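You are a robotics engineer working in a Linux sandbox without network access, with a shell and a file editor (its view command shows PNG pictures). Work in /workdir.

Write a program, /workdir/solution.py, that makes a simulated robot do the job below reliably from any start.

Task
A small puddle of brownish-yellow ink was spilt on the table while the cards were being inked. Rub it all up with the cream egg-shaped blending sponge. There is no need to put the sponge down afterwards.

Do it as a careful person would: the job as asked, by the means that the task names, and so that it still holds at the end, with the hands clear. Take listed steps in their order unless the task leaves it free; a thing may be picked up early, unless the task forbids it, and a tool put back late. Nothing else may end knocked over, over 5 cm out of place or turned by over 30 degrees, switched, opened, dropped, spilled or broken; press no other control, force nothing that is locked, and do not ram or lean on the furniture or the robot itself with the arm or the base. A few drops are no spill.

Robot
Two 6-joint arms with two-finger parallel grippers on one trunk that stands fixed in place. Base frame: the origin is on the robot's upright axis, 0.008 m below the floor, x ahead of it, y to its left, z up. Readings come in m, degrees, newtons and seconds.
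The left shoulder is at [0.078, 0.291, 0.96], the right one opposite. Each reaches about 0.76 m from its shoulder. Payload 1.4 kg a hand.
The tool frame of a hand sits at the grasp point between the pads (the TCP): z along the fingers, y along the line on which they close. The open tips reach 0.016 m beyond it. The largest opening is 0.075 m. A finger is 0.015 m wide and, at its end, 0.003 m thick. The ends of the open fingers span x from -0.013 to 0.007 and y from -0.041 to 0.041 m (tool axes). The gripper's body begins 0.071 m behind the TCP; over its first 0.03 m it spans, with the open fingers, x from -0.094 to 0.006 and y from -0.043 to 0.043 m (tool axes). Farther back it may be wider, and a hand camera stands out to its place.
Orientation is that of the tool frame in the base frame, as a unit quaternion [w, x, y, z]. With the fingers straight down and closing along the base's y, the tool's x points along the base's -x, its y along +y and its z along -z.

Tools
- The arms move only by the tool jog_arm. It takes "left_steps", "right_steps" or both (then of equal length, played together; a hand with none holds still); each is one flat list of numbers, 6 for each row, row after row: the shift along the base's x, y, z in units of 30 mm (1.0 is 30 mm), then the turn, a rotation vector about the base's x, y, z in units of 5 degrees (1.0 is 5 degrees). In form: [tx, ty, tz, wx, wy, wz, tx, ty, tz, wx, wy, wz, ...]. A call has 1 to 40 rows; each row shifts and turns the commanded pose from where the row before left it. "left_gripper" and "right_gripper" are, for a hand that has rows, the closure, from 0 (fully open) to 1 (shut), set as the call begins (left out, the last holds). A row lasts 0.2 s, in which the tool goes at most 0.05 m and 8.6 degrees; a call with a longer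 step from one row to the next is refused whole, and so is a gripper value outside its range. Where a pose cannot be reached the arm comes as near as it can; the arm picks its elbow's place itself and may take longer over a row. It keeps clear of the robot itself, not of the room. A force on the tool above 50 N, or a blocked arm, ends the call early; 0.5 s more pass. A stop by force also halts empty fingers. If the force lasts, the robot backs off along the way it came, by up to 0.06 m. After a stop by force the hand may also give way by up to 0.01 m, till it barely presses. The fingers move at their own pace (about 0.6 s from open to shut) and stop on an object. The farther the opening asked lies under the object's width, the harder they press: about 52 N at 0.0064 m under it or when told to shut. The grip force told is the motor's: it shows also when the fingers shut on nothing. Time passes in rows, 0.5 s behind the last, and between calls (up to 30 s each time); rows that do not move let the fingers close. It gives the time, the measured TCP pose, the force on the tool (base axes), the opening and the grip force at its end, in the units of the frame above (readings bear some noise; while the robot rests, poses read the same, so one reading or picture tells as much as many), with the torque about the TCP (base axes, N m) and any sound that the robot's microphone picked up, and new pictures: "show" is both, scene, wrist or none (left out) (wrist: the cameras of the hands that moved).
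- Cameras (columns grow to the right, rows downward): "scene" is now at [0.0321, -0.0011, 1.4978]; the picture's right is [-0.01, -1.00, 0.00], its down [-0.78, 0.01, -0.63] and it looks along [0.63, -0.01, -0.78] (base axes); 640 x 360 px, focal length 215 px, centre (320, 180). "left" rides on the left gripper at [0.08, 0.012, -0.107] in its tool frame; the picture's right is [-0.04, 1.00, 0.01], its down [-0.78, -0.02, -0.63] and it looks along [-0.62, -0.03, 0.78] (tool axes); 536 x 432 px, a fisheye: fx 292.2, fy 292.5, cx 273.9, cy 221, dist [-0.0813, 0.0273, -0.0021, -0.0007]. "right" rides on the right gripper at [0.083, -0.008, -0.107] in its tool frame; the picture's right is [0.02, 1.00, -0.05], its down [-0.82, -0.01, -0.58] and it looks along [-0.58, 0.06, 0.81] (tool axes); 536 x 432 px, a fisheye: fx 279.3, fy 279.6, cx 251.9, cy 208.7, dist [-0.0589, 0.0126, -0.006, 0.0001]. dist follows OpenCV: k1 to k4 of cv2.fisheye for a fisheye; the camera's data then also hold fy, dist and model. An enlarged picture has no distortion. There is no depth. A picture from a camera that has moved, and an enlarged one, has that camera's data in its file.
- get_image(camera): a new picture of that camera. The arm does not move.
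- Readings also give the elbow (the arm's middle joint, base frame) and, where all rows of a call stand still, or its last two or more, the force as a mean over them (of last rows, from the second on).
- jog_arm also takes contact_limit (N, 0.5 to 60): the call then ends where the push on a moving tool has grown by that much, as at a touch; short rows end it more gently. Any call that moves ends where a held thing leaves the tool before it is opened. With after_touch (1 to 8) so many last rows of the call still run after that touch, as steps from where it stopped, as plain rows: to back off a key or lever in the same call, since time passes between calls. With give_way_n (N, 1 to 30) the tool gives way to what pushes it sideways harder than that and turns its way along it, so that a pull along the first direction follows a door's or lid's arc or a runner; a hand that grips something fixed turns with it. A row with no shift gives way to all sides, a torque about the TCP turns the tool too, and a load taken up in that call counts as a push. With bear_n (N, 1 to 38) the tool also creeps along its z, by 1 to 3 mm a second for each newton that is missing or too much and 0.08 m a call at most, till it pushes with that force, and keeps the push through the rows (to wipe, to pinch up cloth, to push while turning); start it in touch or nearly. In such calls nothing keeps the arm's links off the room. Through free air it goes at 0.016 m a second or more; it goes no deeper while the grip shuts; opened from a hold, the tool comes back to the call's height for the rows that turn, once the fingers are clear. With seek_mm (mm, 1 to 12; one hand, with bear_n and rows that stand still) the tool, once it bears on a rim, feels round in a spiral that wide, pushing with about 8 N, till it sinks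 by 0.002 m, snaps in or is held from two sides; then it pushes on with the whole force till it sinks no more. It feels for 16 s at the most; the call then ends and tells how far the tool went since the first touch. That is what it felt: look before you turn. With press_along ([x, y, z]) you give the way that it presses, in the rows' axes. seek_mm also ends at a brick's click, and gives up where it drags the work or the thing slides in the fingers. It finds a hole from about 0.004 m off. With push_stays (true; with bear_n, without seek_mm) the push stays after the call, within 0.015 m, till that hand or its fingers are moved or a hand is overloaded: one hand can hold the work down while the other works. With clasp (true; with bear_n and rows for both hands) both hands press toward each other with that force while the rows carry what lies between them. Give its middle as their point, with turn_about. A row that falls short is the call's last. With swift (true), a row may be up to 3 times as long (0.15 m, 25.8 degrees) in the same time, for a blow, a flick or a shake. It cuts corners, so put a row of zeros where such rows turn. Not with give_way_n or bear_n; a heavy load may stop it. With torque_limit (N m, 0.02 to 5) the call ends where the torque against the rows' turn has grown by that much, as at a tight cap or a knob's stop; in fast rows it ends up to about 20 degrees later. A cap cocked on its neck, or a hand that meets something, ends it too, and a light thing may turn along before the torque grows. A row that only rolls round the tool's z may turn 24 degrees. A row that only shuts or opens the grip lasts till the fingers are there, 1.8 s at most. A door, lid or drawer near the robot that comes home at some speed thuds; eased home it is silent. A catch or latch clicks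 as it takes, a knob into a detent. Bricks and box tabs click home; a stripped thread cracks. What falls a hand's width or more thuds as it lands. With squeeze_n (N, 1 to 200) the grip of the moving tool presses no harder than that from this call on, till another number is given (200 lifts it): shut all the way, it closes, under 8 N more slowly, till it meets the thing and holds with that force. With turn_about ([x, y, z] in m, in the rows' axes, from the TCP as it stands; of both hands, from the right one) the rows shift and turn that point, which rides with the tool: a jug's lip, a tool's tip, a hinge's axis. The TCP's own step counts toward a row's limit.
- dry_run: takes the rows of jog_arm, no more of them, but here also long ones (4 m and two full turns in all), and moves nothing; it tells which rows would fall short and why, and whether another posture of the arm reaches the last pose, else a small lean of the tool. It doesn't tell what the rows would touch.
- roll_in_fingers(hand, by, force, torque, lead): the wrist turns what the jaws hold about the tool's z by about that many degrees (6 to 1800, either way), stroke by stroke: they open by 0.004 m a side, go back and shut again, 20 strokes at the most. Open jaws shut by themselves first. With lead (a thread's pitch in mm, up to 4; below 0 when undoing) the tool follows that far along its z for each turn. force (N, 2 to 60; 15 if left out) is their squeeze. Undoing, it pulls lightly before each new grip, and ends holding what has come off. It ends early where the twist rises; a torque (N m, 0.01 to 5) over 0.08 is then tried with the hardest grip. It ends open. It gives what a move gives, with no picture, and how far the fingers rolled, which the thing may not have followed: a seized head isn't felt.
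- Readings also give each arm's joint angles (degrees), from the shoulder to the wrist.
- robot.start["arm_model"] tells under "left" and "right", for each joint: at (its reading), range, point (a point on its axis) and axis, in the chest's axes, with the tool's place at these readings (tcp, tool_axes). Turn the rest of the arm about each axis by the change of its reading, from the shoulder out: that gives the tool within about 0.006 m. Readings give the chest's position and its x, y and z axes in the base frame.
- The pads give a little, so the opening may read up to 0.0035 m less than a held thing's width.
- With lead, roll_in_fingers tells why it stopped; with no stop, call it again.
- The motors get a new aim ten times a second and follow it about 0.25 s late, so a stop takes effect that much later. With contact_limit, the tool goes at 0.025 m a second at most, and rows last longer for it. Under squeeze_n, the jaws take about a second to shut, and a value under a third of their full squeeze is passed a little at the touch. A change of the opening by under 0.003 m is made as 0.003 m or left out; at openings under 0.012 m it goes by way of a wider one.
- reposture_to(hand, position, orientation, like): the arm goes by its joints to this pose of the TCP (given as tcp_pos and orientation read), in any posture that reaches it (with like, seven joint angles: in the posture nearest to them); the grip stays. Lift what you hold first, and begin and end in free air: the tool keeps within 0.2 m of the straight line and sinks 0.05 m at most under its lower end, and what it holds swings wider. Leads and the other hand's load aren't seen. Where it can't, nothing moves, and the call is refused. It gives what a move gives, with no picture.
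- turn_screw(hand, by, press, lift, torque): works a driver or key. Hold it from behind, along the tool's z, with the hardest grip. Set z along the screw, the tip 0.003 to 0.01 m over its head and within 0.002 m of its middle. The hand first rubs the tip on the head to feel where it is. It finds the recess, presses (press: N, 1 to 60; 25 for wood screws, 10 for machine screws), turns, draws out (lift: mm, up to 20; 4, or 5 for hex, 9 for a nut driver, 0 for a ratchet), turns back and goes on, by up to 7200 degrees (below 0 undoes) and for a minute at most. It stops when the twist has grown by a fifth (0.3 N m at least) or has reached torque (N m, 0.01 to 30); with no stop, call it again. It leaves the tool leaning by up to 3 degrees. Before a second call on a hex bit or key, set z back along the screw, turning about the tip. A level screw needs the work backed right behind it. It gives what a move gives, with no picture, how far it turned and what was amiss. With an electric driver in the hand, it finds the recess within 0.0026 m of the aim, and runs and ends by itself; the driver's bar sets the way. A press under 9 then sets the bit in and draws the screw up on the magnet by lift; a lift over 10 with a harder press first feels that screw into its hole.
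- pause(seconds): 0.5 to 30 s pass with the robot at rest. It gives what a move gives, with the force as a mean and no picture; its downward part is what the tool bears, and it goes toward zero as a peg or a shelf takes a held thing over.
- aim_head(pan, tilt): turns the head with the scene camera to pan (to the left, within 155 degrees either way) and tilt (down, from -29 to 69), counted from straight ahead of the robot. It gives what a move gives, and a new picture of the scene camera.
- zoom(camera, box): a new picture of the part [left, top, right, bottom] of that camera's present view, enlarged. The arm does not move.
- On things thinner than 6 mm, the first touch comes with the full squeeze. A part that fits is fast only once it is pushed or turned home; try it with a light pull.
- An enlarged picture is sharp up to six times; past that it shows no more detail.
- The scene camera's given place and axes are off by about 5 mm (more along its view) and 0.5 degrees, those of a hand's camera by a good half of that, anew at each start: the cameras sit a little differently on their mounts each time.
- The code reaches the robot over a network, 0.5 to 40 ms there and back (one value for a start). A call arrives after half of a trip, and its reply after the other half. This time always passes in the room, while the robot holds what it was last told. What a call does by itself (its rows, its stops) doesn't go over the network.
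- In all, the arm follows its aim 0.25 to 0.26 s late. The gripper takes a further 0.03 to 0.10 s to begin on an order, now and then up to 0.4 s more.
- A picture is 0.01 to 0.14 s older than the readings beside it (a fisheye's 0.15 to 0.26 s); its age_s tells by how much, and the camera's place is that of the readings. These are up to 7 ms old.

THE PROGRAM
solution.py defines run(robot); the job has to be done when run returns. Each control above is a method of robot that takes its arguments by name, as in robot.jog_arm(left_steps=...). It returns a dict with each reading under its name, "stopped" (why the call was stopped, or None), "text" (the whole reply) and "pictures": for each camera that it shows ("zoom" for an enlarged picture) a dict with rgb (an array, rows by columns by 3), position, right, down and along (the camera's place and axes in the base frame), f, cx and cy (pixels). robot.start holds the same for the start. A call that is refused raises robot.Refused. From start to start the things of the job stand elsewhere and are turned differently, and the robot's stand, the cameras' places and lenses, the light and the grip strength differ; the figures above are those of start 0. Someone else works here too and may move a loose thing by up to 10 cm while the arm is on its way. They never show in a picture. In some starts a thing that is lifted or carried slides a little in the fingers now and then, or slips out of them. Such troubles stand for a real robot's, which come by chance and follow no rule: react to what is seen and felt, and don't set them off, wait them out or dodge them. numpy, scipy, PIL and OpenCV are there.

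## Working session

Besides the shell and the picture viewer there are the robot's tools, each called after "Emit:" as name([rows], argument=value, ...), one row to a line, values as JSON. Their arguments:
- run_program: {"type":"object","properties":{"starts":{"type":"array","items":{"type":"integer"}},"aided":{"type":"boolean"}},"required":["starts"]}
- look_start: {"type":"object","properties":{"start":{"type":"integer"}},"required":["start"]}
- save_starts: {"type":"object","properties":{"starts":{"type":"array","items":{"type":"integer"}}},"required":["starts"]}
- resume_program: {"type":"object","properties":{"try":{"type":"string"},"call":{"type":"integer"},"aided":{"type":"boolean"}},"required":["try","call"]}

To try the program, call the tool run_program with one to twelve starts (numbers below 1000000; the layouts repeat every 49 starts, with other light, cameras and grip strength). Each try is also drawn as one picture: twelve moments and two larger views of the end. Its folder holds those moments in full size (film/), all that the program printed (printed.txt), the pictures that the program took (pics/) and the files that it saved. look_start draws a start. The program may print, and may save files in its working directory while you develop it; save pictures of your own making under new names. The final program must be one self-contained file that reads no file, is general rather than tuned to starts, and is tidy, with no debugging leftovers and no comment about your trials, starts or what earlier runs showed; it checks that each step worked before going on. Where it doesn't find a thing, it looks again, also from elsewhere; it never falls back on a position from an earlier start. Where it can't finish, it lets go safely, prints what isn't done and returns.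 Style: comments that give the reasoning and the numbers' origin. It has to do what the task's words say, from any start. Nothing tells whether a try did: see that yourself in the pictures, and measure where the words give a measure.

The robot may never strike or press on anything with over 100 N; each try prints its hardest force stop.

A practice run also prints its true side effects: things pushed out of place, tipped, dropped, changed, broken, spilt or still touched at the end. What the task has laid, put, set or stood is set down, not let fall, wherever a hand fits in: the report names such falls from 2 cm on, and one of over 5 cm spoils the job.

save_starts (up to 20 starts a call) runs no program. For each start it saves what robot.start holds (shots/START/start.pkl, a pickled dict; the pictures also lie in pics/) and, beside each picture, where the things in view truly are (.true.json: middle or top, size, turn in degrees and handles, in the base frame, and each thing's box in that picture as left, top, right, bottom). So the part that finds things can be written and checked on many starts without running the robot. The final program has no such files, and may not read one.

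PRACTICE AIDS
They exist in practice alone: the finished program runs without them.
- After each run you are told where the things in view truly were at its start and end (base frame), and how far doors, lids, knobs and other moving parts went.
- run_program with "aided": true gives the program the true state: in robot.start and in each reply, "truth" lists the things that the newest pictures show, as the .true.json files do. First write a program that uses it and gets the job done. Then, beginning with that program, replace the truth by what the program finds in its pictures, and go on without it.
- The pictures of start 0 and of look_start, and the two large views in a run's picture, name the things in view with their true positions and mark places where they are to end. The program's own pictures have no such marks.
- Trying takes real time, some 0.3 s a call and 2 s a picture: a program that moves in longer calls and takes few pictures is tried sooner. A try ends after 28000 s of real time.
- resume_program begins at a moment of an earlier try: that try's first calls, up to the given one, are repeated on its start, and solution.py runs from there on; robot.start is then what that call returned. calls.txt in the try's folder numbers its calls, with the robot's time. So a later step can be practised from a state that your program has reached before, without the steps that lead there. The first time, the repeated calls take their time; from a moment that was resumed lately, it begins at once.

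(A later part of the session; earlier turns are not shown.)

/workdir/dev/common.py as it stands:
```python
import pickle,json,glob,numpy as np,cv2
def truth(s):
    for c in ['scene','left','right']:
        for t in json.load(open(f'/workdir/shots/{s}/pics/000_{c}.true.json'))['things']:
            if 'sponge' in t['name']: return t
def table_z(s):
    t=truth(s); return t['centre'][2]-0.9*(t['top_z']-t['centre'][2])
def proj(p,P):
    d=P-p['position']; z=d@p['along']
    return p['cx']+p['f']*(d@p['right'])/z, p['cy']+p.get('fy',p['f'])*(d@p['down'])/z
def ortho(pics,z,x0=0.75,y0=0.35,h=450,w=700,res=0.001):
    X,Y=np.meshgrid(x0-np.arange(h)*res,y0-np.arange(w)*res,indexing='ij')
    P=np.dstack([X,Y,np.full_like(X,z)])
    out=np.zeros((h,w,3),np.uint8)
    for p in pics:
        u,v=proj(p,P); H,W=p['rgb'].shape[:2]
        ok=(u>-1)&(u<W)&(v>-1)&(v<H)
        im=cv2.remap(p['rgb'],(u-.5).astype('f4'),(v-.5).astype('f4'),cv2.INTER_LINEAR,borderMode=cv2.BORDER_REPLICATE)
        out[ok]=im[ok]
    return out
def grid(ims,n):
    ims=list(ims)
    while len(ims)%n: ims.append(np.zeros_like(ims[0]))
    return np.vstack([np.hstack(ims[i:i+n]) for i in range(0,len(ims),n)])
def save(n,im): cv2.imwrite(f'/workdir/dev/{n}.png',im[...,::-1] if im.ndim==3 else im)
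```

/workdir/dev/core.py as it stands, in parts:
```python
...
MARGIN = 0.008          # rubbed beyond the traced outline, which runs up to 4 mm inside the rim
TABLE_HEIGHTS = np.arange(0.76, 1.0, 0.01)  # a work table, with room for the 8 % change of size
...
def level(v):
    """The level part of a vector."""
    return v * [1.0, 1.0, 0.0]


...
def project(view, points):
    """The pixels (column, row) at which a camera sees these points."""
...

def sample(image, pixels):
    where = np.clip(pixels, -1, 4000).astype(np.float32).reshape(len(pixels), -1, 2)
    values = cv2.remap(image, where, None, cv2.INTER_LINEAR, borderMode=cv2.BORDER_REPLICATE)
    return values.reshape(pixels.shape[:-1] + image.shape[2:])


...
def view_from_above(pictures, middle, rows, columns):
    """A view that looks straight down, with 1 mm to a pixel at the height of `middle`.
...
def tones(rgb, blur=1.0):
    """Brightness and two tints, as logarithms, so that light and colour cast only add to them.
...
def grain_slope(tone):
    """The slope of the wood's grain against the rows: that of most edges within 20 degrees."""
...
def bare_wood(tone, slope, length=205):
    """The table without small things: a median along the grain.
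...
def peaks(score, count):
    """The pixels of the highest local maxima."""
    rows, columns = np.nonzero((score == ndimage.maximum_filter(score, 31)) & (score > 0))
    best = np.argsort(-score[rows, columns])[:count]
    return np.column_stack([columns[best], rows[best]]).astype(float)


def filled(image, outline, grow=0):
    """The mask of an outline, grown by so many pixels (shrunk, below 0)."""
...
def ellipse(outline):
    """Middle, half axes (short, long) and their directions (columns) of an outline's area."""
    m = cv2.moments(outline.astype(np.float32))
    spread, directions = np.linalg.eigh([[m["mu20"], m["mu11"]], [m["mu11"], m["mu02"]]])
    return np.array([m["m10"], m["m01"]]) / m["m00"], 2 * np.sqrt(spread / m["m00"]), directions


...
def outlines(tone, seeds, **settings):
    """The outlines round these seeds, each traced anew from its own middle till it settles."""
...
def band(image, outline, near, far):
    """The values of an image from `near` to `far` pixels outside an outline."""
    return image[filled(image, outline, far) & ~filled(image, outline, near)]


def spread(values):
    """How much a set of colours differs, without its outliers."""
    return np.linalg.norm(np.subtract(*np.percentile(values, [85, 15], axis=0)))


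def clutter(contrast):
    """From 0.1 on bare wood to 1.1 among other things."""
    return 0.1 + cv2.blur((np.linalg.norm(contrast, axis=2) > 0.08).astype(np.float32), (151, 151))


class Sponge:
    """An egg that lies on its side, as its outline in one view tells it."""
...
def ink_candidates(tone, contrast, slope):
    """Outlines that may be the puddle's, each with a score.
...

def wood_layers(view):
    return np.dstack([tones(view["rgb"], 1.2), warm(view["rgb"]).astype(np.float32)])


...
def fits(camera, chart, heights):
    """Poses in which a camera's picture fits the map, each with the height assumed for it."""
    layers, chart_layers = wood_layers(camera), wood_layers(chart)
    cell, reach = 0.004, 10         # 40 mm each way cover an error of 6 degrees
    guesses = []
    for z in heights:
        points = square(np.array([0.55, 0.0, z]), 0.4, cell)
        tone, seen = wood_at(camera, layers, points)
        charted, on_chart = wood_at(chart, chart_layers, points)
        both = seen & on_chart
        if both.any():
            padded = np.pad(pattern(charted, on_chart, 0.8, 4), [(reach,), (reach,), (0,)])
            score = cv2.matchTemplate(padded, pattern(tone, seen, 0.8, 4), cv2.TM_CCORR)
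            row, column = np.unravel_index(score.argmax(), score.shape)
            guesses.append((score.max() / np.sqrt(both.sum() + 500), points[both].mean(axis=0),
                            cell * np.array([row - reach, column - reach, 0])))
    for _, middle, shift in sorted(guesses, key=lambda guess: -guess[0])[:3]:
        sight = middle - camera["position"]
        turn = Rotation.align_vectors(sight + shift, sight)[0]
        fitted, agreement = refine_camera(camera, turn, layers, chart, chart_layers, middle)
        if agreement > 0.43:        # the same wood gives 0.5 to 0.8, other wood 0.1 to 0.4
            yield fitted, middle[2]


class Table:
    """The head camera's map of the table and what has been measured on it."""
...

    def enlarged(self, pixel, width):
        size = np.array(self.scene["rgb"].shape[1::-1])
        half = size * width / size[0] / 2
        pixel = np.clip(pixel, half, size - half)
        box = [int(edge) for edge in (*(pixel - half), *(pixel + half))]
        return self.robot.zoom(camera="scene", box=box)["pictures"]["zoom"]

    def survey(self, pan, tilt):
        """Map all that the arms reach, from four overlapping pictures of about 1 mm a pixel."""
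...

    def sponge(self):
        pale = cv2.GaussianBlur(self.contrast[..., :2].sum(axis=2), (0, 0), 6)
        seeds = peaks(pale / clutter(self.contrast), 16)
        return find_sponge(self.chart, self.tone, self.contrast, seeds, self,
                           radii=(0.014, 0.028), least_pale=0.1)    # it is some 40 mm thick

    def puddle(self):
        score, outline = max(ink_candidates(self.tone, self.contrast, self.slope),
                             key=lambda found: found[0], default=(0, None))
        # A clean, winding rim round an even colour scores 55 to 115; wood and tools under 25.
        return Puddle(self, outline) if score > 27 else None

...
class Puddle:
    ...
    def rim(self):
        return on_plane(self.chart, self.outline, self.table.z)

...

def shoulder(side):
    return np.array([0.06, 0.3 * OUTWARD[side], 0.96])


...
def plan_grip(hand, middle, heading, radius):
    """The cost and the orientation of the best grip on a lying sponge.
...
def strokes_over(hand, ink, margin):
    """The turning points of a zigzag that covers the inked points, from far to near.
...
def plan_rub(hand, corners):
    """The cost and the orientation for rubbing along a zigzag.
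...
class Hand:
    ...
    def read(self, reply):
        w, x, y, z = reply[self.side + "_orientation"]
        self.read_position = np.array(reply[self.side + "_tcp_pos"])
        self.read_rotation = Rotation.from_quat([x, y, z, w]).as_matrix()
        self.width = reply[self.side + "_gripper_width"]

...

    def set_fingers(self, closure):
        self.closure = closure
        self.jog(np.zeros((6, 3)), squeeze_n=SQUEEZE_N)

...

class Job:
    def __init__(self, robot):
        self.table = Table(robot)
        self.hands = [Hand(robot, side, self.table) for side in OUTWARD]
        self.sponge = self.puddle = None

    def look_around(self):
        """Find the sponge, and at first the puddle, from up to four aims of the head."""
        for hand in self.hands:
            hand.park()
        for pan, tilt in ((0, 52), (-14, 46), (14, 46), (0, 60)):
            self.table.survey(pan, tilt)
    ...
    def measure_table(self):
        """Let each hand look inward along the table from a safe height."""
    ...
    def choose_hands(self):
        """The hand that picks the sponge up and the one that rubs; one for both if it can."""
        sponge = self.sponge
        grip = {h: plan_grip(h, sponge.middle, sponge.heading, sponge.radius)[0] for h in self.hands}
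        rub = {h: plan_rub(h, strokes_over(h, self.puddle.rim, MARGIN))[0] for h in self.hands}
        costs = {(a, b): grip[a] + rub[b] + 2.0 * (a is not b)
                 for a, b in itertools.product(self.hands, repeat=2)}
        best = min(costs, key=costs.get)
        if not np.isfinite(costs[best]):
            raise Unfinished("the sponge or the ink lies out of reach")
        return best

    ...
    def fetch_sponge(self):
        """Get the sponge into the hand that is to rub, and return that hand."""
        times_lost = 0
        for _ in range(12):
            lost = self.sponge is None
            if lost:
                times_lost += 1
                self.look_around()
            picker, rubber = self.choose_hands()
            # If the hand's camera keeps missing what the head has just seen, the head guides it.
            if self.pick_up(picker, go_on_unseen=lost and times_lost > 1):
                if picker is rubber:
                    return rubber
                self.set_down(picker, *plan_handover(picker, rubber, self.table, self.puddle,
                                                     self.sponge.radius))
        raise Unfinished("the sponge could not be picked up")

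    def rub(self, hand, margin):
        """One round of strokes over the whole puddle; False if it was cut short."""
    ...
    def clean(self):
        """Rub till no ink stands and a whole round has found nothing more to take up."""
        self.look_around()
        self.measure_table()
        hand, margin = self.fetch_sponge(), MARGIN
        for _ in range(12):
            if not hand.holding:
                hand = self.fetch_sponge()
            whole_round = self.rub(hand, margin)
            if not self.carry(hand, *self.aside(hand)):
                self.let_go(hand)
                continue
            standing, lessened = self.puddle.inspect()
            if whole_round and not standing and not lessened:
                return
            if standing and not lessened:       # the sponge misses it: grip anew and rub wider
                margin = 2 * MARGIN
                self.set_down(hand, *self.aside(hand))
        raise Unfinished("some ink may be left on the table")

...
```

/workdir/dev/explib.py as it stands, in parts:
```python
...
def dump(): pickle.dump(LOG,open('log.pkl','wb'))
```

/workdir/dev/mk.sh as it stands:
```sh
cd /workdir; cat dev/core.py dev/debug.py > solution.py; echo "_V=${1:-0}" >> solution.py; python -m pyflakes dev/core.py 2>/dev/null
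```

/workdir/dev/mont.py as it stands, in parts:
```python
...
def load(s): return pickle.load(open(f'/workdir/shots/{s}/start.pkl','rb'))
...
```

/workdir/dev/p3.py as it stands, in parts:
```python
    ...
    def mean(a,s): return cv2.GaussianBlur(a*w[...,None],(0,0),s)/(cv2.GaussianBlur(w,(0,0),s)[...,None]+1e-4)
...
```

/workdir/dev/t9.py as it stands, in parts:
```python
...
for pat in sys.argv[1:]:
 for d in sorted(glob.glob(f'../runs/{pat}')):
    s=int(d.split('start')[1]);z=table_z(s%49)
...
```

```bash
cd /workdir/dev && cat > t15.py <<'E'
import glob,pickle,numpy as np,core
from multiprocessing import Pool
class R:
    def __init__(s,L): s.L=[x for x in L if x[0] in('aim_head','zoom')];s.i=0
    def nx(s,**k): s.i+=1;return s.L[s.i-1][2]
    aim_head=zoom=nx
def f(d):
    L=pickle.load(open(d+'/log.pkl','rb'))
    t=core.Table(R(L));t.survey(0,52)
    c=sorted(((s,core.ellipse(o)[0]) for s,o in core.ink_candidates(t.tone,t.contrast,t.slope)),key=lambda x:-x[0])
    sp=t.sponge();px=core.project(t.chart,sp.middle)
    other=[(round(float(s)),'sponge' if np.linalg.norm(m-px)<25 else '') for s,m in c if np.linalg.norm(m-c[0][1])>40][:2]
    return d.split('/')[-1],round(float(c[0][0])),other
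with Pool(4) as p:
    for r in p.map(f,sorted(glob.glob('../runs/01[2345]*'))): print(*r)
E
timeout 550 python t15.py
```

```text
012_start62 114 [(3, '')]
012_start63 85 [(3, ''), (2, '')]
012_start66 62 [(4, ''), (3, '')]
012_start68 66 [(3, ''), (3, '')]
012_start69 50 [(4, ''), (4, '')]
012_start71 95 [(4, ''), (2, '')]
012_start73 72 [(4, ''), (4, '')]
012_start75 69 [(14, ''), (13, '')]
013_start104 78 [(8, ''), (8, '')]
013_start116 114 [(11, ''), (4, '')]
013_start121 99 [(4, ''), (3, '')]
013_start125 91 [(4, ''), (3, '')]
013_start127 81 [(3, ''), (3, '')]
013_start128 58 [(8, ''), (7, '')]
013_start130 75 [(9, '')]
013_start132 66 [(15, ''), (13, '')]
013_start133 77 [(5, ''), (3, '')]
013_start134 72 [(15, ''), (8, '')]
013_start136 110 [(3, ''), (2, '')]
013_start137 68 [(4, ''), (2, '')]
014_start150 112 [(4, ''), (4, '')]
014_start151 90 [(5, ''), (4, '')]
014_start154 73 [(15, ''), (5, '')]
014_start156 60 [(6, ''), (2, '')]
014_start159 101 [(6, ''), (3, '')]
014_start168 72 [(7, ''), (7, '')]
015_start196 83 [(3, ''), (3, '')]
015_start198 60 [(4, ''), (4, '')]
015_start199 91 [(7, ''), (6, '')]
015_start202 106 [(3, ''), (2, '')]
015_start207 58 [(4, ''), (2, '')]
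015_start210 76 [(8, ''), (7, '')]
015_start212 57 [(5, ''), (3, '')]
015_start217 75 [(7, ''), (6, '')]
015_start221 110 [(4, ''), (3, '')]
015_start224 77 [(11, ''), (6, '')]
015_start225 91 [(4, ''), (2, '')]
015_start233 96 [(2, ''), (2, '')]
```

```bash
cd /workdir && cp dev/core.py dev/core_v3.py && python - <<'E'
p='dev/core.py';s=open(p).read()
def rep(a,b):
    global s
    assert s.count(a)==1,a
    s=s.replace(a,b)
rep('''        grip = {h: plan_grip(h, sponge.middle, sponge.heading, sponge.radius)[0] for h in self.hands}
''','''        grip = {h: plan_grip(h, sponge.middle, sponge.heading, sponge.radius)[0]
                for h in self.hands}
''')
rep('''        costs = {(a, b): grip[a] + rub[b] + 2.0 * (a is not b)
''','''        # Passing the sponge over counts as much as a grip that is pitched by some 40 degrees.
        costs = {(a, b): grip[a] + rub[b] + 2.0 * (a is not b)
''')
rep('''        # A clean, winding rim round an even colour scores 55 to 115; wood and tools under 25.
''','''        # A rim that winds for 0.6 of its length round an even colour (0.1) on plain wood (0.08)
        # scores 75. About a third of that is asked, which lets a faint puddle pass too.
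''')
rep('''        if agreement > 0.43:        # the same wood gives 0.5 to 0.8, other wood 0.1 to 0.4
''','''        if agreement > 0.43:        # the parallel grain lets even other wood agree by up to 0.4
''')
rep('''def shoulder(side):
''','''def shoulder(side):
    """The point of the arm model's upright first axis that is level with its second."""
''')
rep('''def wood_layers(view):
''','''def wood_layers(view):
    """A view's three tones and, as a fourth layer, where it shows wood."""
''')
rep('''def sample(image, pixels):
''','''def sample(image, pixels):
    """An image's values between its pixels; beyond the border, the border's."""
''')
rep('''    def sponge(self):
''','''    def sponge(self):
        """The sponge, sought among the map's pale spots, or None."""
''')
rep('''    def puddle(self):
''','''    def puddle(self):
        """The map's most ink-like patch, or None if none is convincing."""
''')
rep('''    def enlarged(self, pixel, width):
''','''    def enlarged(self, pixel, width):
        """A sharper picture of so many columns of the head's view, round a pixel."""
''')
rep('''    def set_fingers(self, closure):
''','''    def set_fingers(self, closure):
        """Six still rows last 1.2 s, and the fingers take about a second."""
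''')
rep('''class Job:
''','''class Job:
    """The steps of the job, each checked by the readings or a picture before the next."""

''')
rep('''        hand, margin = self.fetch_sponge(), MARGIN
        for _ in range(12):
''','''        hand, margin = self.fetch_sponge(), MARGIN
        for _ in range(12):     # leaves room for several rounds cut short by a lost sponge
''')
rep('''        times_lost = 0
        for _ in range(12):
''','''        times_lost = 0
        for _ in range(12):     # a hand-over, a moved sponge and a slip each use up a try
''')
open(p,'w').write(s)
import ast
def norm(f):
    t=ast.parse(open(f).read())
    for n in ast.walk(t):
        if isinstance(n,(ast.Module,ast.FunctionDef,ast.ClassDef)) and ast.get_docstring(n): n.body=n.body[1:]
    return ast.dump(t)
print('same code:',norm(p)==norm('dev/core_v3.py'))
import re
names=set(re.findall(r'def (\w+)',s))|set(re.findall(r'^([A-Z_]+) =',s,re.M))
print('unused:',[n for n in names if len(re.findall(r'\b'+n+r'\b',s))<2])
E
awk 'length>100{print FILENAME": "FNR": "length}' dev/core.py; grep -n -i -E 'trial|start |earlier|open\(|truth|print' dev/core.py; cp dev/core.py solution.py; python -c "import solution"
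```

```text
same code: True
unused: []
630:    0 is at a limit; 1 leaves room for the centimetre by which command, reading and truth differ.
775:        self.shift, self.turn = np.zeros(3), np.eye(3)      # from the readings to the truth
1120:            print("Not done:", reason)
```

Emit:
run_program(starts=[201,204,206,211,227,229,200,203,205,208,246,258])

```text
start 201: the program ran to its end; ended at 248 s after 109 calls; force stops 0; side effects: none; picture: runs/016_start201/film.png
truly, at the start (base frame, m): egg-shaped blending sponge middle [0.449, -0.043, 0.856]; hello stamp middle [0.554, -0.51, 0.849], turned -115.0 degrees; thanks stamp middle [0.661, -0.499, 0.849], turned -71.0 degrees; foam-taped card layer middle [0.736, -0.319, 0.839], turned -92.0 degrees; clear piercing ruler middle [0.738, -0.328, 0.841], turned -163.0 degrees; white twine middle [0.75, -0.171, 0.841]; brown powdered gift tag middle [0.631, -0.628, 0.838], turned -93.0 degrees; black ink pad lid middle [0.751, -0.502, 0.852], turned -100.0 degrees; black ink pad middle [0.751, -0.502, 0.846], turned -100.0 degrees; grey powdered gift tag middle [0.602, -0.655, 0.838], turned -121.0 degrees
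truly, at the end (base frame, m): egg-shaped blending sponge middle [0.461, -0.065, 0.855]; hello stamp middle [0.554, -0.51, 0.849], turned -115.0 degrees

start 204: the program ran to its end; ended at 290 s after 124 calls; force stops 0; side effects: none; picture: runs/016_start204/film.png
truly, at the start (base frame, m): egg-shaped blending sponge middle [0.484, -0.188, 0.863]; hello stamp middle [0.51, -0.565, 0.857], turned -57.0 degrees; thanks stamp middle [0.588, -0.577, 0.857], turned -75.0 degrees; foam-taped card layer middle [0.722, -0.388, 0.846], turned -98.0 degrees; clear piercing ruler middle [0.722, -0.397, 0.849], turned -170.0 degrees; black fine-liner pen middle [0.715, 0.454, 0.85], turned -95.0 degrees; oblong card blank middle [0.717, 0.526, 0.845], turned -91.0 degrees; black ink pad lid middle [0.682, -0.586, 0.859], turned -63.0 degrees; black ink pad middle [0.682, -0.586, 0.853], turned -63.0 degrees; fine-liner cap middle [0.769, 0.448, 0.85], turned -95.0 degrees; brown powdered gift tag middle [0.576, -0.685, 0.845], turned -67.0 degrees; grey powdered gift tag middle [0.617, -0.665, 0.845], turned -102.0 degrees; white twine middle [0.825, -0.289, 0.847]; tweezers arm middle [0.819, -0.417, 0.852], turned to 2.6 degrees (shut 3.0, open 0.0); black tweezers middle [0.819, -0.416, 0.85], turned -94.0 degrees; oblong card blank middle [0.715, 0.613, 0.845], turned -98.0 degrees
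truly, at the end (base frame, m): egg-shaped blending sponge middle [0.528, -0.104, 0.863]; hello stamp middle [0.51, -0.565, 0.857], turned -57.0 degrees; thanks stamp middle [0.588, -0.577, 0.857], turned -75.0 degrees
truly, parts that move: tweezers arm turns from 3 (shut) to 0 (open) degrees: 2.6 at the start, 2.6 to 2.6 on the way, 2.6 at the end

start 206: the program ran to its end; ended at 266 s after 100 calls; force stops 0; side effects: none; picture: runs/016_start206/film.png
truly, at the start (base frame, m): egg-shaped blending sponge middle [0.544, -0.088, 0.827]
truly, at the end (base frame, m): egg-shaped blending sponge middle [0.471, 0.239, 0.827]; hello stamp middle [0.547, -0.562, 0.821], turned -108.0 degrees; grey powdered gift tag middle [0.5, -0.644, 0.809], turned -41.0 degrees; thanks stamp middle [0.616, -0.484, 0.821], turned -88.0 degrees
truly, parts that move: tweezers arm turns from 3 (shut) to 0 (open) degrees: 2.6 at the start, 2.6 to 2.6 on the way, 2.6 at the end

start 211: the program ran to its end; ended at 219 s after 99 calls; force stops 0; side effects: none; picture: runs/016_start211/film.png
truly, at the start (base frame, m): egg-shaped blending sponge middle [0.449, -0.119, 0.956]; hello stamp middle [0.668, -0.562, 0.949], turned -61.0 degrees
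truly, at the end (base frame, m): egg-shaped blending sponge middle [0.531, 0.267, 0.956]; hello stamp middle [0.668, -0.562, 0.949], turned -61.0 degrees

start 227: the program ran to its end; ended at 266 s after 99 calls; force stops 0; side effects: none; picture: runs/016_start227/film.png
truly, at the start (base frame, m): egg-shaped blending sponge middle [0.358, -0.042, 0.84]
truly, at the end (base frame, m): egg-shaped blending sponge middle [0.452, 0.213, 0.839]; hello stamp middle [0.483, -0.522, 0.833], turned -107.0 degrees; thanks stamp middle [0.597, -0.508, 0.833], turned -51.0 degrees; brown powdered gift tag middle [0.584, -0.611, 0.822], turned -82.0 degrees

start 229: the program ran to its end; ended at 28 s after 16 calls; force stops 0; side effects: none; picture: runs/016_start229/film.png
truly, at the start (base frame, m): egg-shaped blending sponge middle [0.587, -0.083, 0.834]; hello stamp middle [0.663, -0.471, 0.828], turned -127.0 degrees
truly, at the end (base frame, m): egg-shaped blending sponge middle [0.587, -0.083, 0.834]
Not done: the sponge or the ink lies out of reach

start 200: the program ran to its end; ended at 239 s after 92 calls; force stops 0; side effects: none; picture: runs/016_start200/film.png
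truly, at the start (base frame, m): egg-shaped blending sponge middle [0.537, 0.05, 0.872]; hello stamp middle [0.618, -0.453, 0.865], turned -66.0 degrees; thanks stamp middle [0.751, -0.472, 0.865], turned -94.0 degrees; brown powdered gift tag middle [0.71, -0.542, 0.853], turned -61.0 degrees; foam-taped card layer middle [0.807, -0.248, 0.855], turned -90.0 degrees; clear piercing ruler middle [0.808, -0.257, 0.857], turned -161.0 degrees; grey powdered gift tag middle [0.721, -0.588, 0.853], turned -117.0 degrees; black fine-liner pen middle [0.732, 0.601, 0.858], turned -76.0 degrees
truly, at the end (base frame, m): egg-shaped blending sponge middle [0.513, 0.317, 0.871]; hello stamp middle [0.618, -0.453, 0.865], turned -66.0 degrees

start 203: the program ran to its end; ended at 254 s after 99 calls; force stops 0; side effects: none; picture: runs/016_start203/film.png
truly, at the start (base frame, m): egg-shaped blending sponge middle [0.417, -0.177, 0.847]
truly, at the end (base frame, m): egg-shaped blending sponge middle [0.515, -0.115, 0.847]; hello stamp middle [0.548, -0.619, 0.841], turned -63.0 degrees
truly, parts that move: tweezers arm turns from 3 (shut) to 0 (open) degrees: 2.6 at the start, 2.6 to 2.6 on the way, 2.6 at the end

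start 205: the program ran to its end; ended at 251 s after 97 calls; force stops 0; side effects: none; picture: runs/016_start205/film.png
truly, at the start (base frame, m): egg-shaped blending sponge middle [0.48, -0.1, 0.843]; hello stamp middle [0.541, -0.57, 0.836], turned -111.0 degrees; thanks stamp middle [0.657, -0.531, 0.836], turned -101.0 degrees
truly, at the end (base frame, m): egg-shaped blending sponge middle [0.503, 0.222, 0.842]; hello stamp middle [0.541, -0.57, 0.836], turned -111.0 degrees

start 208: the program ran to its end; ended at 219 s after 93 calls; force stops 0; side effects: none; picture: runs/016_start208/film.png
truly, at the start (base frame, m): egg-shaped blending sponge middle [0.571, -0.053, 0.927]; hello stamp middle [0.577, -0.583, 0.92], turned -103.0 degrees; grey powdered gift tag middle [0.551, -0.689, 0.908], turned -71.0 degrees
truly, at the end (base frame, m): egg-shaped blending sponge middle [0.548, 0.243, 0.927]; hello stamp middle [0.577, -0.583, 0.92], turned -103.0 degrees; grey powdered gift tag middle [0.551, -0.689, 0.908], turned -71.0 degrees

start 246: the program ran to its end; ended at 254 s after 116 calls; force stops 0; side effects: none; picture: runs/016_start246/film.png
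truly, at the start (base frame, m): egg-shaped blending sponge middle [0.457, -0.184, 0.962]; hello stamp middle [0.576, -0.585, 0.955], turned -85.0 degrees; grey powdered gift tag middle [0.558, -0.724, 0.941], turned -102.0 degrees; thanks stamp middle [0.641, -0.644, 0.955], turned -50.0 degrees
truly, at the end (base frame, m): egg-shaped blending sponge middle [0.516, 0.238, 0.962]; hello stamp middle [0.576, -0.585, 0.955], turned -85.0 degrees; grey powdered gift tag middle [0.558, -0.724, 0.941], turned -102.0 degrees

start 258: the program ran to its end; ended at 268 s after 116 calls; force stops 0; side effects: none; picture: runs/016_start258/film.png
truly, at the start (base frame, m): egg-shaped blending sponge middle [0.492, -0.237, 0.914]; hello stamp middle [0.547, -0.616, 0.907], turned -98.0 degrees; brown powdered gift tag middle [0.599, -0.661, 0.894], turned -95.0 degrees; thanks stamp middle [0.654, -0.577, 0.907], turned -76.0 degrees
truly, at the end (base frame, m): egg-shaped blending sponge middle [0.535, 0.234, 0.914]; hello stamp middle [0.547, -0.616, 0.907], turned -98.0 degrees
truly, parts that move: tweezers arm turns from 3 (shut) to 0 (open) degrees: 2.6 at the start, 2.6 to 2.6 on the way, 2.6 at the end
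```

```bash
cd /workdir/dev && cat > zv.py <<'E'
from common import *
import sys
rows=[]
for pat in sys.argv[1:]:
  for d in sorted(glob.glob(f'../runs/{pat}'),key=lambda d:int(d.split('start')[1])):
    Z=sorted(glob.glob(d+'/pics/*_zoom.png'))
    f=[json.load(open(z[:-3]+'json'))['f'] for z in Z]
    Z=[z for z,g in zip(Z,f) if abs(g-f[4])<1e-3*g]
    print(d.split('/')[-1],'rounds',len(Z)-1,open(d+'/printed.txt').read().strip())
    if len(Z)>4: Z=Z[:3]+Z[-1:]
    ims=[]
    for z in Z:
        im=cv2.imread(z)[...,::-1].astype('f4');H,W=im.shape[:2]
        im=cv2.resize(im[:,W//2-H*13//24:W//2+H*13//24][H//8:-H//8,H//8:-H//8],(182,168),interpolation=cv2.INTER_AREA)
        m=np.median(im,(0,1));ims.append(np.clip((im/m-1)*330+128,0,255).astype('u1'))
    while len(ims)<4: ims.append(0*ims[0])
    r=np.ascontiguousarray(np.hstack(ims));cv2.putText(r,d.split('start')[1],(3,18),0,.6,(255,255,255),2);rows.append(r)
save('a',grid(rows,2))
E
python zv.py '016*'; sh mk.sh 0
```

```text
016_start200 rounds 3 
016_start201 rounds 2 
016_start203 rounds 3 
016_start204 rounds 3 
016_start205 rounds 3 
016_start206 rounds 3 
016_start208 rounds 3 
016_start211 rounds 3 
016_start227 rounds 3 
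016_start229 rounds 0 Not done: the sponge or the ink lies out of reach
016_start246 rounds 3 
016_start258 rounds 3 
```

View /workdir/dev/a.png

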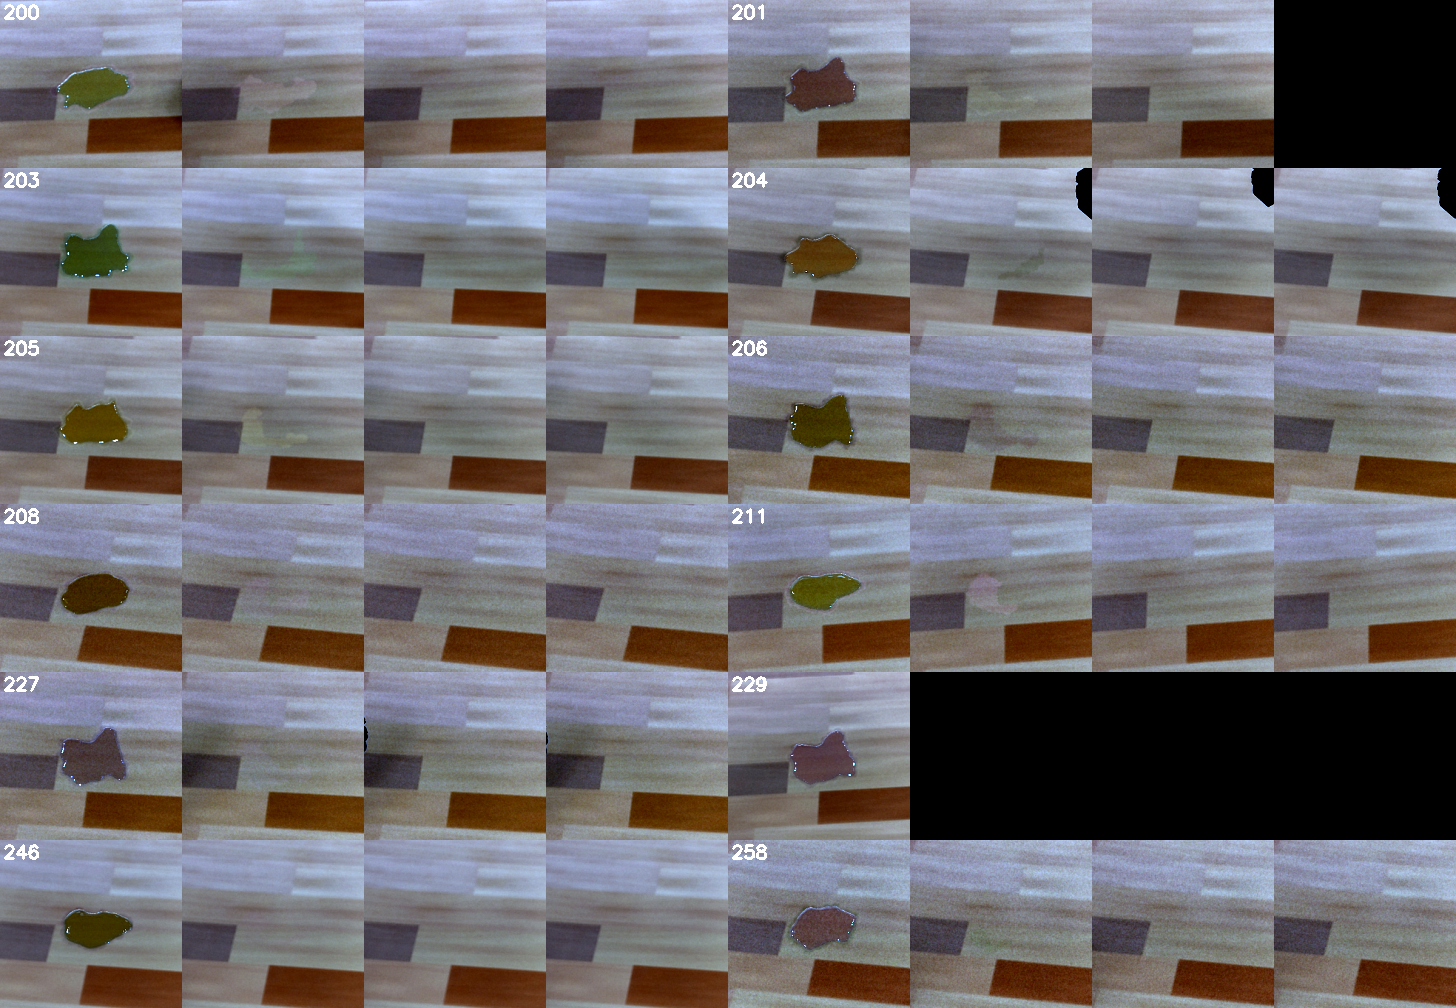

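Emit:
run_program(starts=[229], aided=true)

```text
start 229: the program ran to its end; ended at 28 s after 16 calls; force stops 0; side effects: none; picture: runs/017_start229/film.png
truly, at the start (base frame, m): egg-shaped blending sponge middle [0.587, -0.083, 0.834]; hello stamp middle [0.663, -0.471, 0.828], turned -127.0 degrees
truly, at the end (base frame, m): egg-shaped blending sponge middle [0.587, -0.083, 0.834]
Not done: the sponge or the ink lies out of reach
```

```bash
cd /workdir/dev && cat ../runs/017_start229/dbg.txt | cut -c1-220; cat > t16.py <<'E'
import glob,pickle,numpy as np,core,sys
from core import *
np.set_printoptions(precision=3,suppress=True,linewidth=200)
class Replay:
    def __init__(s,d):
        s.L=pickle.load(open(d+'/log.pkl','rb'));s.i=0;s.start=s.L[0][2]
    def __getattr__(s,n):
        def g(**k):
            if n=='jog_arm':
                r=None
                side=[x for x in k if x.endswith('steps')][0]
                while s.L[s.i][0]=='jog_arm' and side in s.L[s.i][1]: r=s.L[s.i][2];s.i+=1
                return r or [x for x in s.L[:max(s.i,1)] if x[0]=='jog_arm'][-1][2]
            while s.L[s.i][0]!=n: s.i+=1
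            s.i+=1;return s.L[s.i-1][2]
        return g
def job(d):
    j=Job(Replay(d));j.look_around();j.measure_table();return j
if __name__=='__main__':
    j=job('../runs/017_start229')
    s=j.sponge
    print(j.table.z,s.middle,s.heading,s.radius,j.puddle.rim.mean(0))
    for h in j.hands:
        c=strokes_over(h,j.puddle.rim,MARGIN)
        print(h.side,plan_grip(h,s.middle,s.heading,s.radius)[0],plan_rub(h,c)[0],np.linalg.norm(level(c-shoulder(h.side)),axis=1).max(),np.linalg.norm(c-shoulder(h.side),axis=1).max())
E
python t16.py; grep -h " puddle " ../runs/01[0-7]*/dbg.txt | wc -l
```

```text
#9 9.3 sponge [ 0.725 -0.102  0.894] h-168 r0.0188 sl1.34 rg0.061 truth [0.587, -0.083, 0.834]
#10 9.3 puddle [0.506 0.139 0.875]
#12 14.3 look ok q0.70 z 0.8109 shift [ 2. -0.  2.] turn [ 3.1 -0.6 -4.5] | left place [0.458 0.2   1.063] h 251.8 tip 232.0 lean 18 roll -60 span 0.476 w 0.0749
#14 19.6 look ok q0.76 z 0.8101 shift [ 0.  2. -0.] turn [-1.  -1.   0.6] | right place [ 0.456 -0.201  1.065] h 254.8 tip 234.4 lean 19 roll 60 span 0.476 w 0.0749
0.8100828262894735 [ 0.797 -0.113  0.831] -168.00551011708387 0.020803974329769503 [0.556 0.154 0.81 ]
left inf 1.0492237721581876 0.5602065764889822 0.5799194489882694
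right inf 6.432897986962416 0.7082259536264321 0.7239193051462445
47
```

```bash
cd /workdir/dev && cat > t17.py <<'E'
from t16 import *
from common import save
def feats(t,seeds=None):
    tone,contrast,view=t.tone,t.contrast,t.chart
    if seeds is None:
        pale = cv2.GaussianBlur(contrast[..., :2].sum(axis=2), (0, 0), 6)
        seeds = peaks(pale / clutter(contrast), 16)
    for outline, edges in outlines(tone, seeds, clear_edge=0.08, stiffness=0.03):
        sponge = Sponge(view, outline, t)
        inside = filled(tone, outline, -3)
        paleness = np.percentile(contrast[inside][:, :2].sum(axis=1), 75)
        shadow = -np.percentile(band(contrast[..., 0], outline, 1, 6), 8)
        edge = np.percentile(edges, 20)
        crowd = np.percentile(np.linalg.norm(band(contrast, outline, 10, 25), axis=1), 75)
        score = min(edge, 0.3) * min(shadow, 0.5) / (sponge.raggedness + 0.02) / (crowd + 0.1)
        yield sponge,outline,dict(r=sponge.radius,sl=sponge.slimness,rg=sponge.raggedness,edge=edge,pale=paleness,shadow=shadow,spread=spread(tone[inside]),crowd=crowd,score=score)
if __name__=='__main__':
    t=Table(Replay('../runs/017_start229'));t.survey(0,52)
    im=np.ascontiguousarray(t.chart['rgb'].astype('u1'));raw=im.copy()
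    for i,(s,o,f) in enumerate(feats(t)):
        print(i,s.middle,' '.join('%s %.3f'%kv for kv in f.items()))
        cv2.polylines(im,[o.round().astype('i4')],True,(0,255,0),1);cv2.putText(im,str(i),tuple(int(v) for v in o[0]),0,.5,(0,0,255),1)
    u,v=project(t.chart,np.array([.587,-.083,.834])).astype(int)
    c=lambda a:cv2.resize(a[v-57:v+57,u-57:u+57],(340,340),interpolation=cv2.INTER_CUBIC)
    save('a',np.hstack([im,np.vstack([c(raw),c(im)])]))
E
python t17.py
```

```text
0 [0.763 0.057 0.894] r 0.019 sl 1.567 rg 0.088 edge 0.464 pale 1.013 shadow 0.066 spread 0.051 crowd 0.047 score 1.248
1 [ 0.725 -0.102  0.894] r 0.019 sl 1.336 rg 0.061 edge 0.304 pale 0.910 shadow 0.145 spread 0.233 crowd 0.144 score 2.189
2 [ 0.534 -0.079  0.892] r 0.017 sl 1.274 rg 0.075 edge 0.145 pale 0.502 shadow 0.861 spread 0.361 crowd 0.103 score 3.755
3 [ 0.318 -0.353  0.9  ] r 0.025 sl 1.206 rg 0.140 edge 0.433 pale 0.796 shadow 0.367 spread 0.079 crowd 0.649 score 0.921
4 [0.819 0.356 0.885] r 0.010 sl 1.687 rg 0.082 edge 0.276 pale 0.570 shadow 0.993 spread 0.874 crowd 0.496 score 2.277
5 [ 0.869 -0.035  0.883] r 0.008 sl 1.387 rg 0.109 edge 0.138 pale 0.561 shadow 0.078 spread 0.450 crowd 0.110 score 0.394
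6 [ 0.277 -0.291  0.89 ] r 0.015 sl 1.893 rg 0.082 edge 0.091 pale 0.717 shadow 0.457 spread 0.075 crowd 0.597 score 0.584
7 [ 0.758 -0.37   0.888] r 0.013 sl 1.653 rg 0.019 edge 0.712 pale 0.928 shadow 0.767 spread 0.212 crowd 1.149 score 3.078
8 [ 0.824 -0.035  0.882] r 0.007 sl 1.499 rg 0.088 edge 0.257 pale 0.635 shadow 0.283 spread 0.273 crowd 0.141 score 2.784
9 [0.799 0.393 0.886] r 0.011 sl 2.559 rg 0.082 edge 0.167 pale 0.379 shadow 0.435 spread 0.076 crowd 0.482 score 1.222
10 [0.232 0.262 0.887] r 0.012 sl 1.260 rg 0.090 edge 0.013 pale 0.101 shadow -0.015 spread 0.028 crowd 0.043 score -0.012
```

View /workdir/dev/a.png

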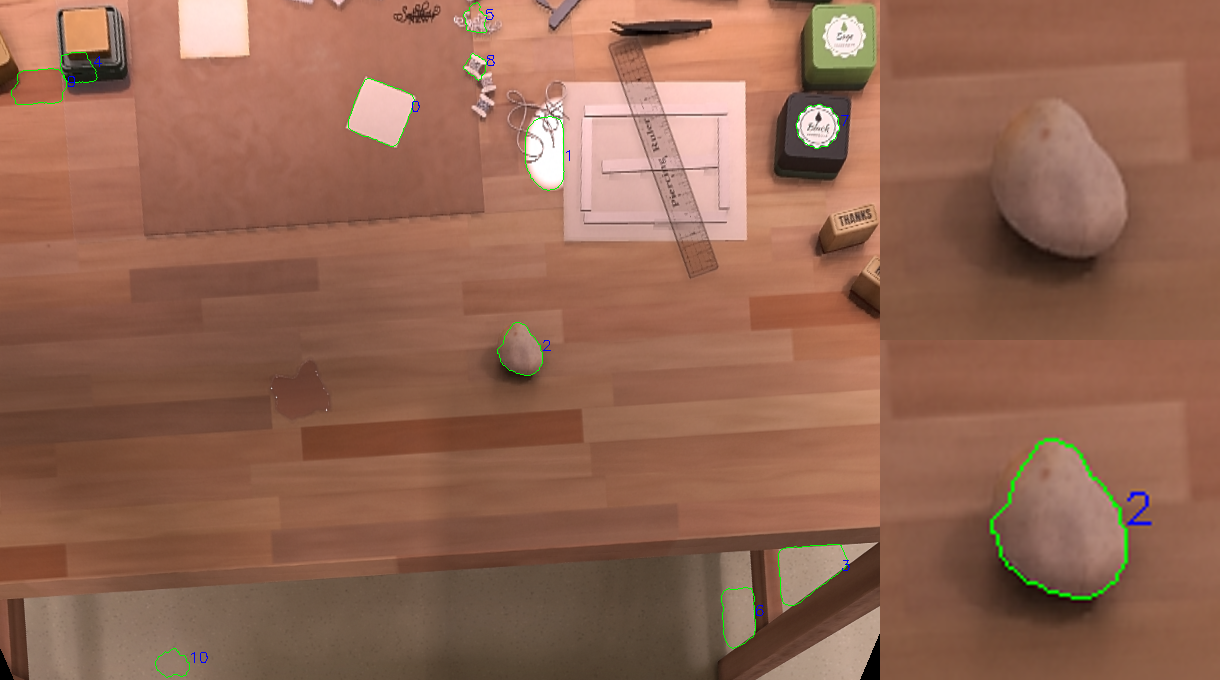

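```bash
cd /workdir/dev && for n in 001 002 003 004 005 006 007 008 009 010 011; do echo $n $(ls -d ../runs/${n}_* | sed 's/.*start//' | tr '\n' ' ') $(ls $(ls -d ../runs/${n}_* | head -1)/pics | grep png | sed 's/.png//' | head -14| tr '\n' ' '); done; cat t4.py | head -40; echo ------; cat t12.py; echo -----; cat t13.py | head -50; nproc
```

```text
001
002
003 0 000_left 000_right 000_scene 003_scene 004_zoom 005_zoom 006_zoom 007_zoom 008_zoom
004 0 1 10 11 2 3 4 5 6 7 8 9 000_left 000_right 000_scene 003_scene 004_zoom 005_zoom 006_zoom 007_zoom 008_zoom
005 0 000_left 000_right 000_scene 004_scene 005_zoom 006_zoom 007_left 007_scene 010_zoom 011_left 011_scene 012_left 012_scene 013_left
006 12 15 16 18 21 23 25 28 31 32 33 37 000_left 000_right 000_scene 003_scene 004_zoom 005_zoom 006_zoom 007_zoom 008_zoom
007 0 000_left 000_right 000_scene 004_scene 005_zoom 006_left 006_scene 008_left 008_scene 009_left 011_left 012_left 013_left 015_left
008 0 1 21 000_left 000_right 000_scene 007_scene 008_zoom 009_zoom 010_zoom 011_zoom 012_zoom 014_left 017_right 021_left 025_left 037_left
009 0 022_left
010 16 2 21 25 000_left 000_right 000_scene 006_scene 007_zoom 008_zoom 009_zoom 010_zoom 011_zoom 014_left 017_right 021_right 025_right 030_right
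011 16 21 25 3 000_left 000_right 000_scene 006_scene 007_zoom 008_zoom 009_zoom 010_zoom 011_zoom 014_left 017_right 021_right 024_right 034_right
from common import *
import core as C,time
np.set_printoptions(precision=0,suppress=True)
M=pickle.load(open('maps.pkl','rb'))
class R: pass
for s,m in M.items():
    r=R();r.start=pickle.load(open(f'../shots/{s}/start.pkl','rb'))
    J=C.Job(r);T=J.table;T.chart=m;T.tone=C.tones(m['rgb']);T.slope=C.grain_slope(T.tone);T.contrast=T.tone-C.bare_wood(T.tone,T.slope)
    sp=T.sponge();T.heights=[table_z(s)];t=truth(s);c=np.array(t['corners'])[:,:2];ax=np.linalg.svd(c-c.mean(0))[2][0]
    cand=sorted(C.ink_candidates(T.tone,T.contrast,T.slope),key=lambda x:-x[0]);o=cand[0][1]
    sec=[x[0] for x in cand if np.linalg.norm(x[1].mean(0)-o.mean(0))>20]+[0]
    rim=C.on_plane(m,o,T.z)
    g=[C.plan_grip(h,sp.middle,sp.heading,sp.radius)[0] for h in J.hands];w=[C.plan_rub(h,C.strokes_over(h,rim,.004)) for h in J.hands]
    print(s,(sp.middle-t['centre'])*1000,'dyaw %.0f r %.1f/%.1f'%((sp.heading-C.bearing(ax)+90)%180-90,sp.radius*1000,(t['top_z']-T.z)*500),'ink %.0f %.0f'%(cand[0][0],sec[0]),rim.mean(0)[:2]*100,'grip %.1f %.1f'%tuple(g),'rub',['%.1f/%.0f'%(a,np.degrees(np.arccos(-b[2,2]))) for a,b in w])
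------
import pickle,sys,numpy as np,glob
from scipy.spatial.transform import Rotation
np.set_printoptions(precision=3,suppress=True,linewidth=200)
first=True
for pat in sys.argv[1:]:
 for d in sorted(glob.glob(f'../runs/{pat}')):
    L=pickle.load(open(d+'/log.pkl','rb'));T=[(i,t) for i,(n,k,r) in enumerate(L,1) if r.get('pictures') for t in r.get('truth',[]) if 'sponge' in t['name']]
    if first: print(T[0][1]);print(T[-1][1]);first=False
    def up(t):
        c0=np.array(T[0][1]['corners']);c=np.array(t['corners']);R=Rotation.align_vectors(c-c.mean(0),c0-c0.mean(0))[0];return np.degrees(np.arccos(R.as_matrix()[2,2].clip(-1,1)))
    o=[];l=0
    for i,t in T:
        u=up(t)
        if abs(u-l)>3:o.append('%d:%.0f'%(i,u));l=u
    print(d[8:],*o,'END %.0f'%u)
-----
from common import *
import core as C
class R: pass
rng=np.random.default_rng(0);out=[];mv=[]
for s in range(40):
    r=R();r.start=pickle.load(open(f'../shots/{s}/start.pkl','rb'));J=C.Job(r)
    t=truth(s)
    if t is None: continue
    c=np.array(t['corners'])[:,:2];ax=np.linalg.svd(c-c.mean(0))[2][0];m=np.array(t['centre']);rad=m[2]-table_z(s)+.001
    g=lambda m,hd:min(C.plan_grip(h,m,hd,rad)[0] for h in J.hands)
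    dx=0
    while np.isfinite(g(m+[dx,0,0],C.bearing(ax))):dx+=.005
    out.append((round(dx*1000),s,round(float(g(m,C.bearing(ax))),1)))
    for _ in range(10):
        a=rng.uniform(0,6.28);mv.append(g(m+rng.uniform(.03,.1)*np.array([np.cos(a),np.sin(a),0]),rng.uniform(0,180)))
print(sorted(out));print('moved infeasible',np.mean(~np.isfinite(mv)),'cost>4',np.mean(np.array(mv)>4))
2ls: cannot access '../runs/001_*': No such file or directory
ls: cannot access '../runs/001_*': No such file or directory
ls: cannot access '/pics': No such file or directory
ls: cannot access '../runs/002_*': No such file or directory
ls: cannot access '../runs/002_*': No such file or directory
ls: cannot access '/pics': No such file or directory
```

```bash
cd /workdir/dev && cat ../runs/016_start229/pics/007_zoom.json | head -c 700; echo; cat > ds.py <<'E'
"""cache of surveys: name -> Table-like dict"""
import glob,os,json,pickle,numpy as np,cv2,core
os.makedirs('cache',exist_ok=True)
def pic(f):
    p=json.load(open(f[:-3]+'json'));p={k:(np.array(v) if isinstance(v,list) else v) for k,v in p.items()};p['rgb']=np.ascontiguousarray(cv2.imread(f)[...,::-1]);return p
def table(chart):
    T=core.Table(None);T.chart=chart;T.tone=core.tones(chart['rgb']);T.slope=core.grain_slope(T.tone);T.contrast=T.tone-core.bare_wood(T.tone,T.slope);return T
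def load(n):
    c=pickle.load(open(f'cache/{n}.pkl','rb'));c['chart']['rgb']=c['chart']['rgb'].astype('f4');return table(c['chart']),c['true']
def names(pat='*'): return sorted(os.path.basename(f)[:-4] for f in glob.glob(f'cache/{pat}.pkl'))
def put(n,chart,true): pickle.dump(dict(chart=dict(chart,rgb=chart['rgb'].astype('f2')),true=true),open(f'cache/{n}.pkl','wb'))
if __name__=='__main__':
    from common import truth
    import core_v3
    have=set(names())
    for s,m in pickle.load(open('maps.pkl','rb')).items():
        if f'000_{s}' not in have: put(f'000_{s}',m,truth(s))
    for d in sorted(glob.glob('../runs/0[1-9]*')):
        n=d.split('/')[-1].replace('start','')
        if n in have or n in('016_229',) or n[:3] in('010','011'): continue
        Z=sorted(glob.glob(d+'/pics/*_zoom.png'))[:4]
        chart=core.view_from_above([pic(z) for z in Z],np.array([.56,0,core.TABLE_HEIGHTS.mean()]),680,880)
        t=None
        if os.path.exists(d+'/log.pkl'):
            t=next((t for _,k,r in pickle.load(open(d+'/log.pkl','rb')) if r.get('pictures') for t in r.get('truth',[]) if 'sponge' in t['name']),None)
        if t is None: t=dict(centre=core_v3.Table.sponge(table(chart)).middle)
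        put(n,chart,t)
    print(len(names()))
E
python ds.py; python -c "
from common import *;print(truth(33))"; df -h /workdir | tail -1; du -sh ../runs
```

```text
{"position": [0.0313, -0.0001, 1.4967], "right": [-0.0014, -1.0, 0.0], "down": [-0.7881, 0.0011, -0.6155], "along": [0.6155, -0.0009, -0.7881], "f": 888.5, "cx": 625.8, "cy": 327.6, "age_s": 0.028}
74
{'name': 'egg-shaped blending sponge', 'centre': [0.587, -0.083, 0.834], 'corners': [[0.609, -0.076, 0.837], [0.59, -0.06, 0.835], [0.566, -0.093, 0.835], [0.58, -0.108, 0.83]], 'top_z': 0.854, 'box': [415, 239, 429, 254]}
/dev/vda        252G  3.9G   78G   5% /
1.9G	../runs
```

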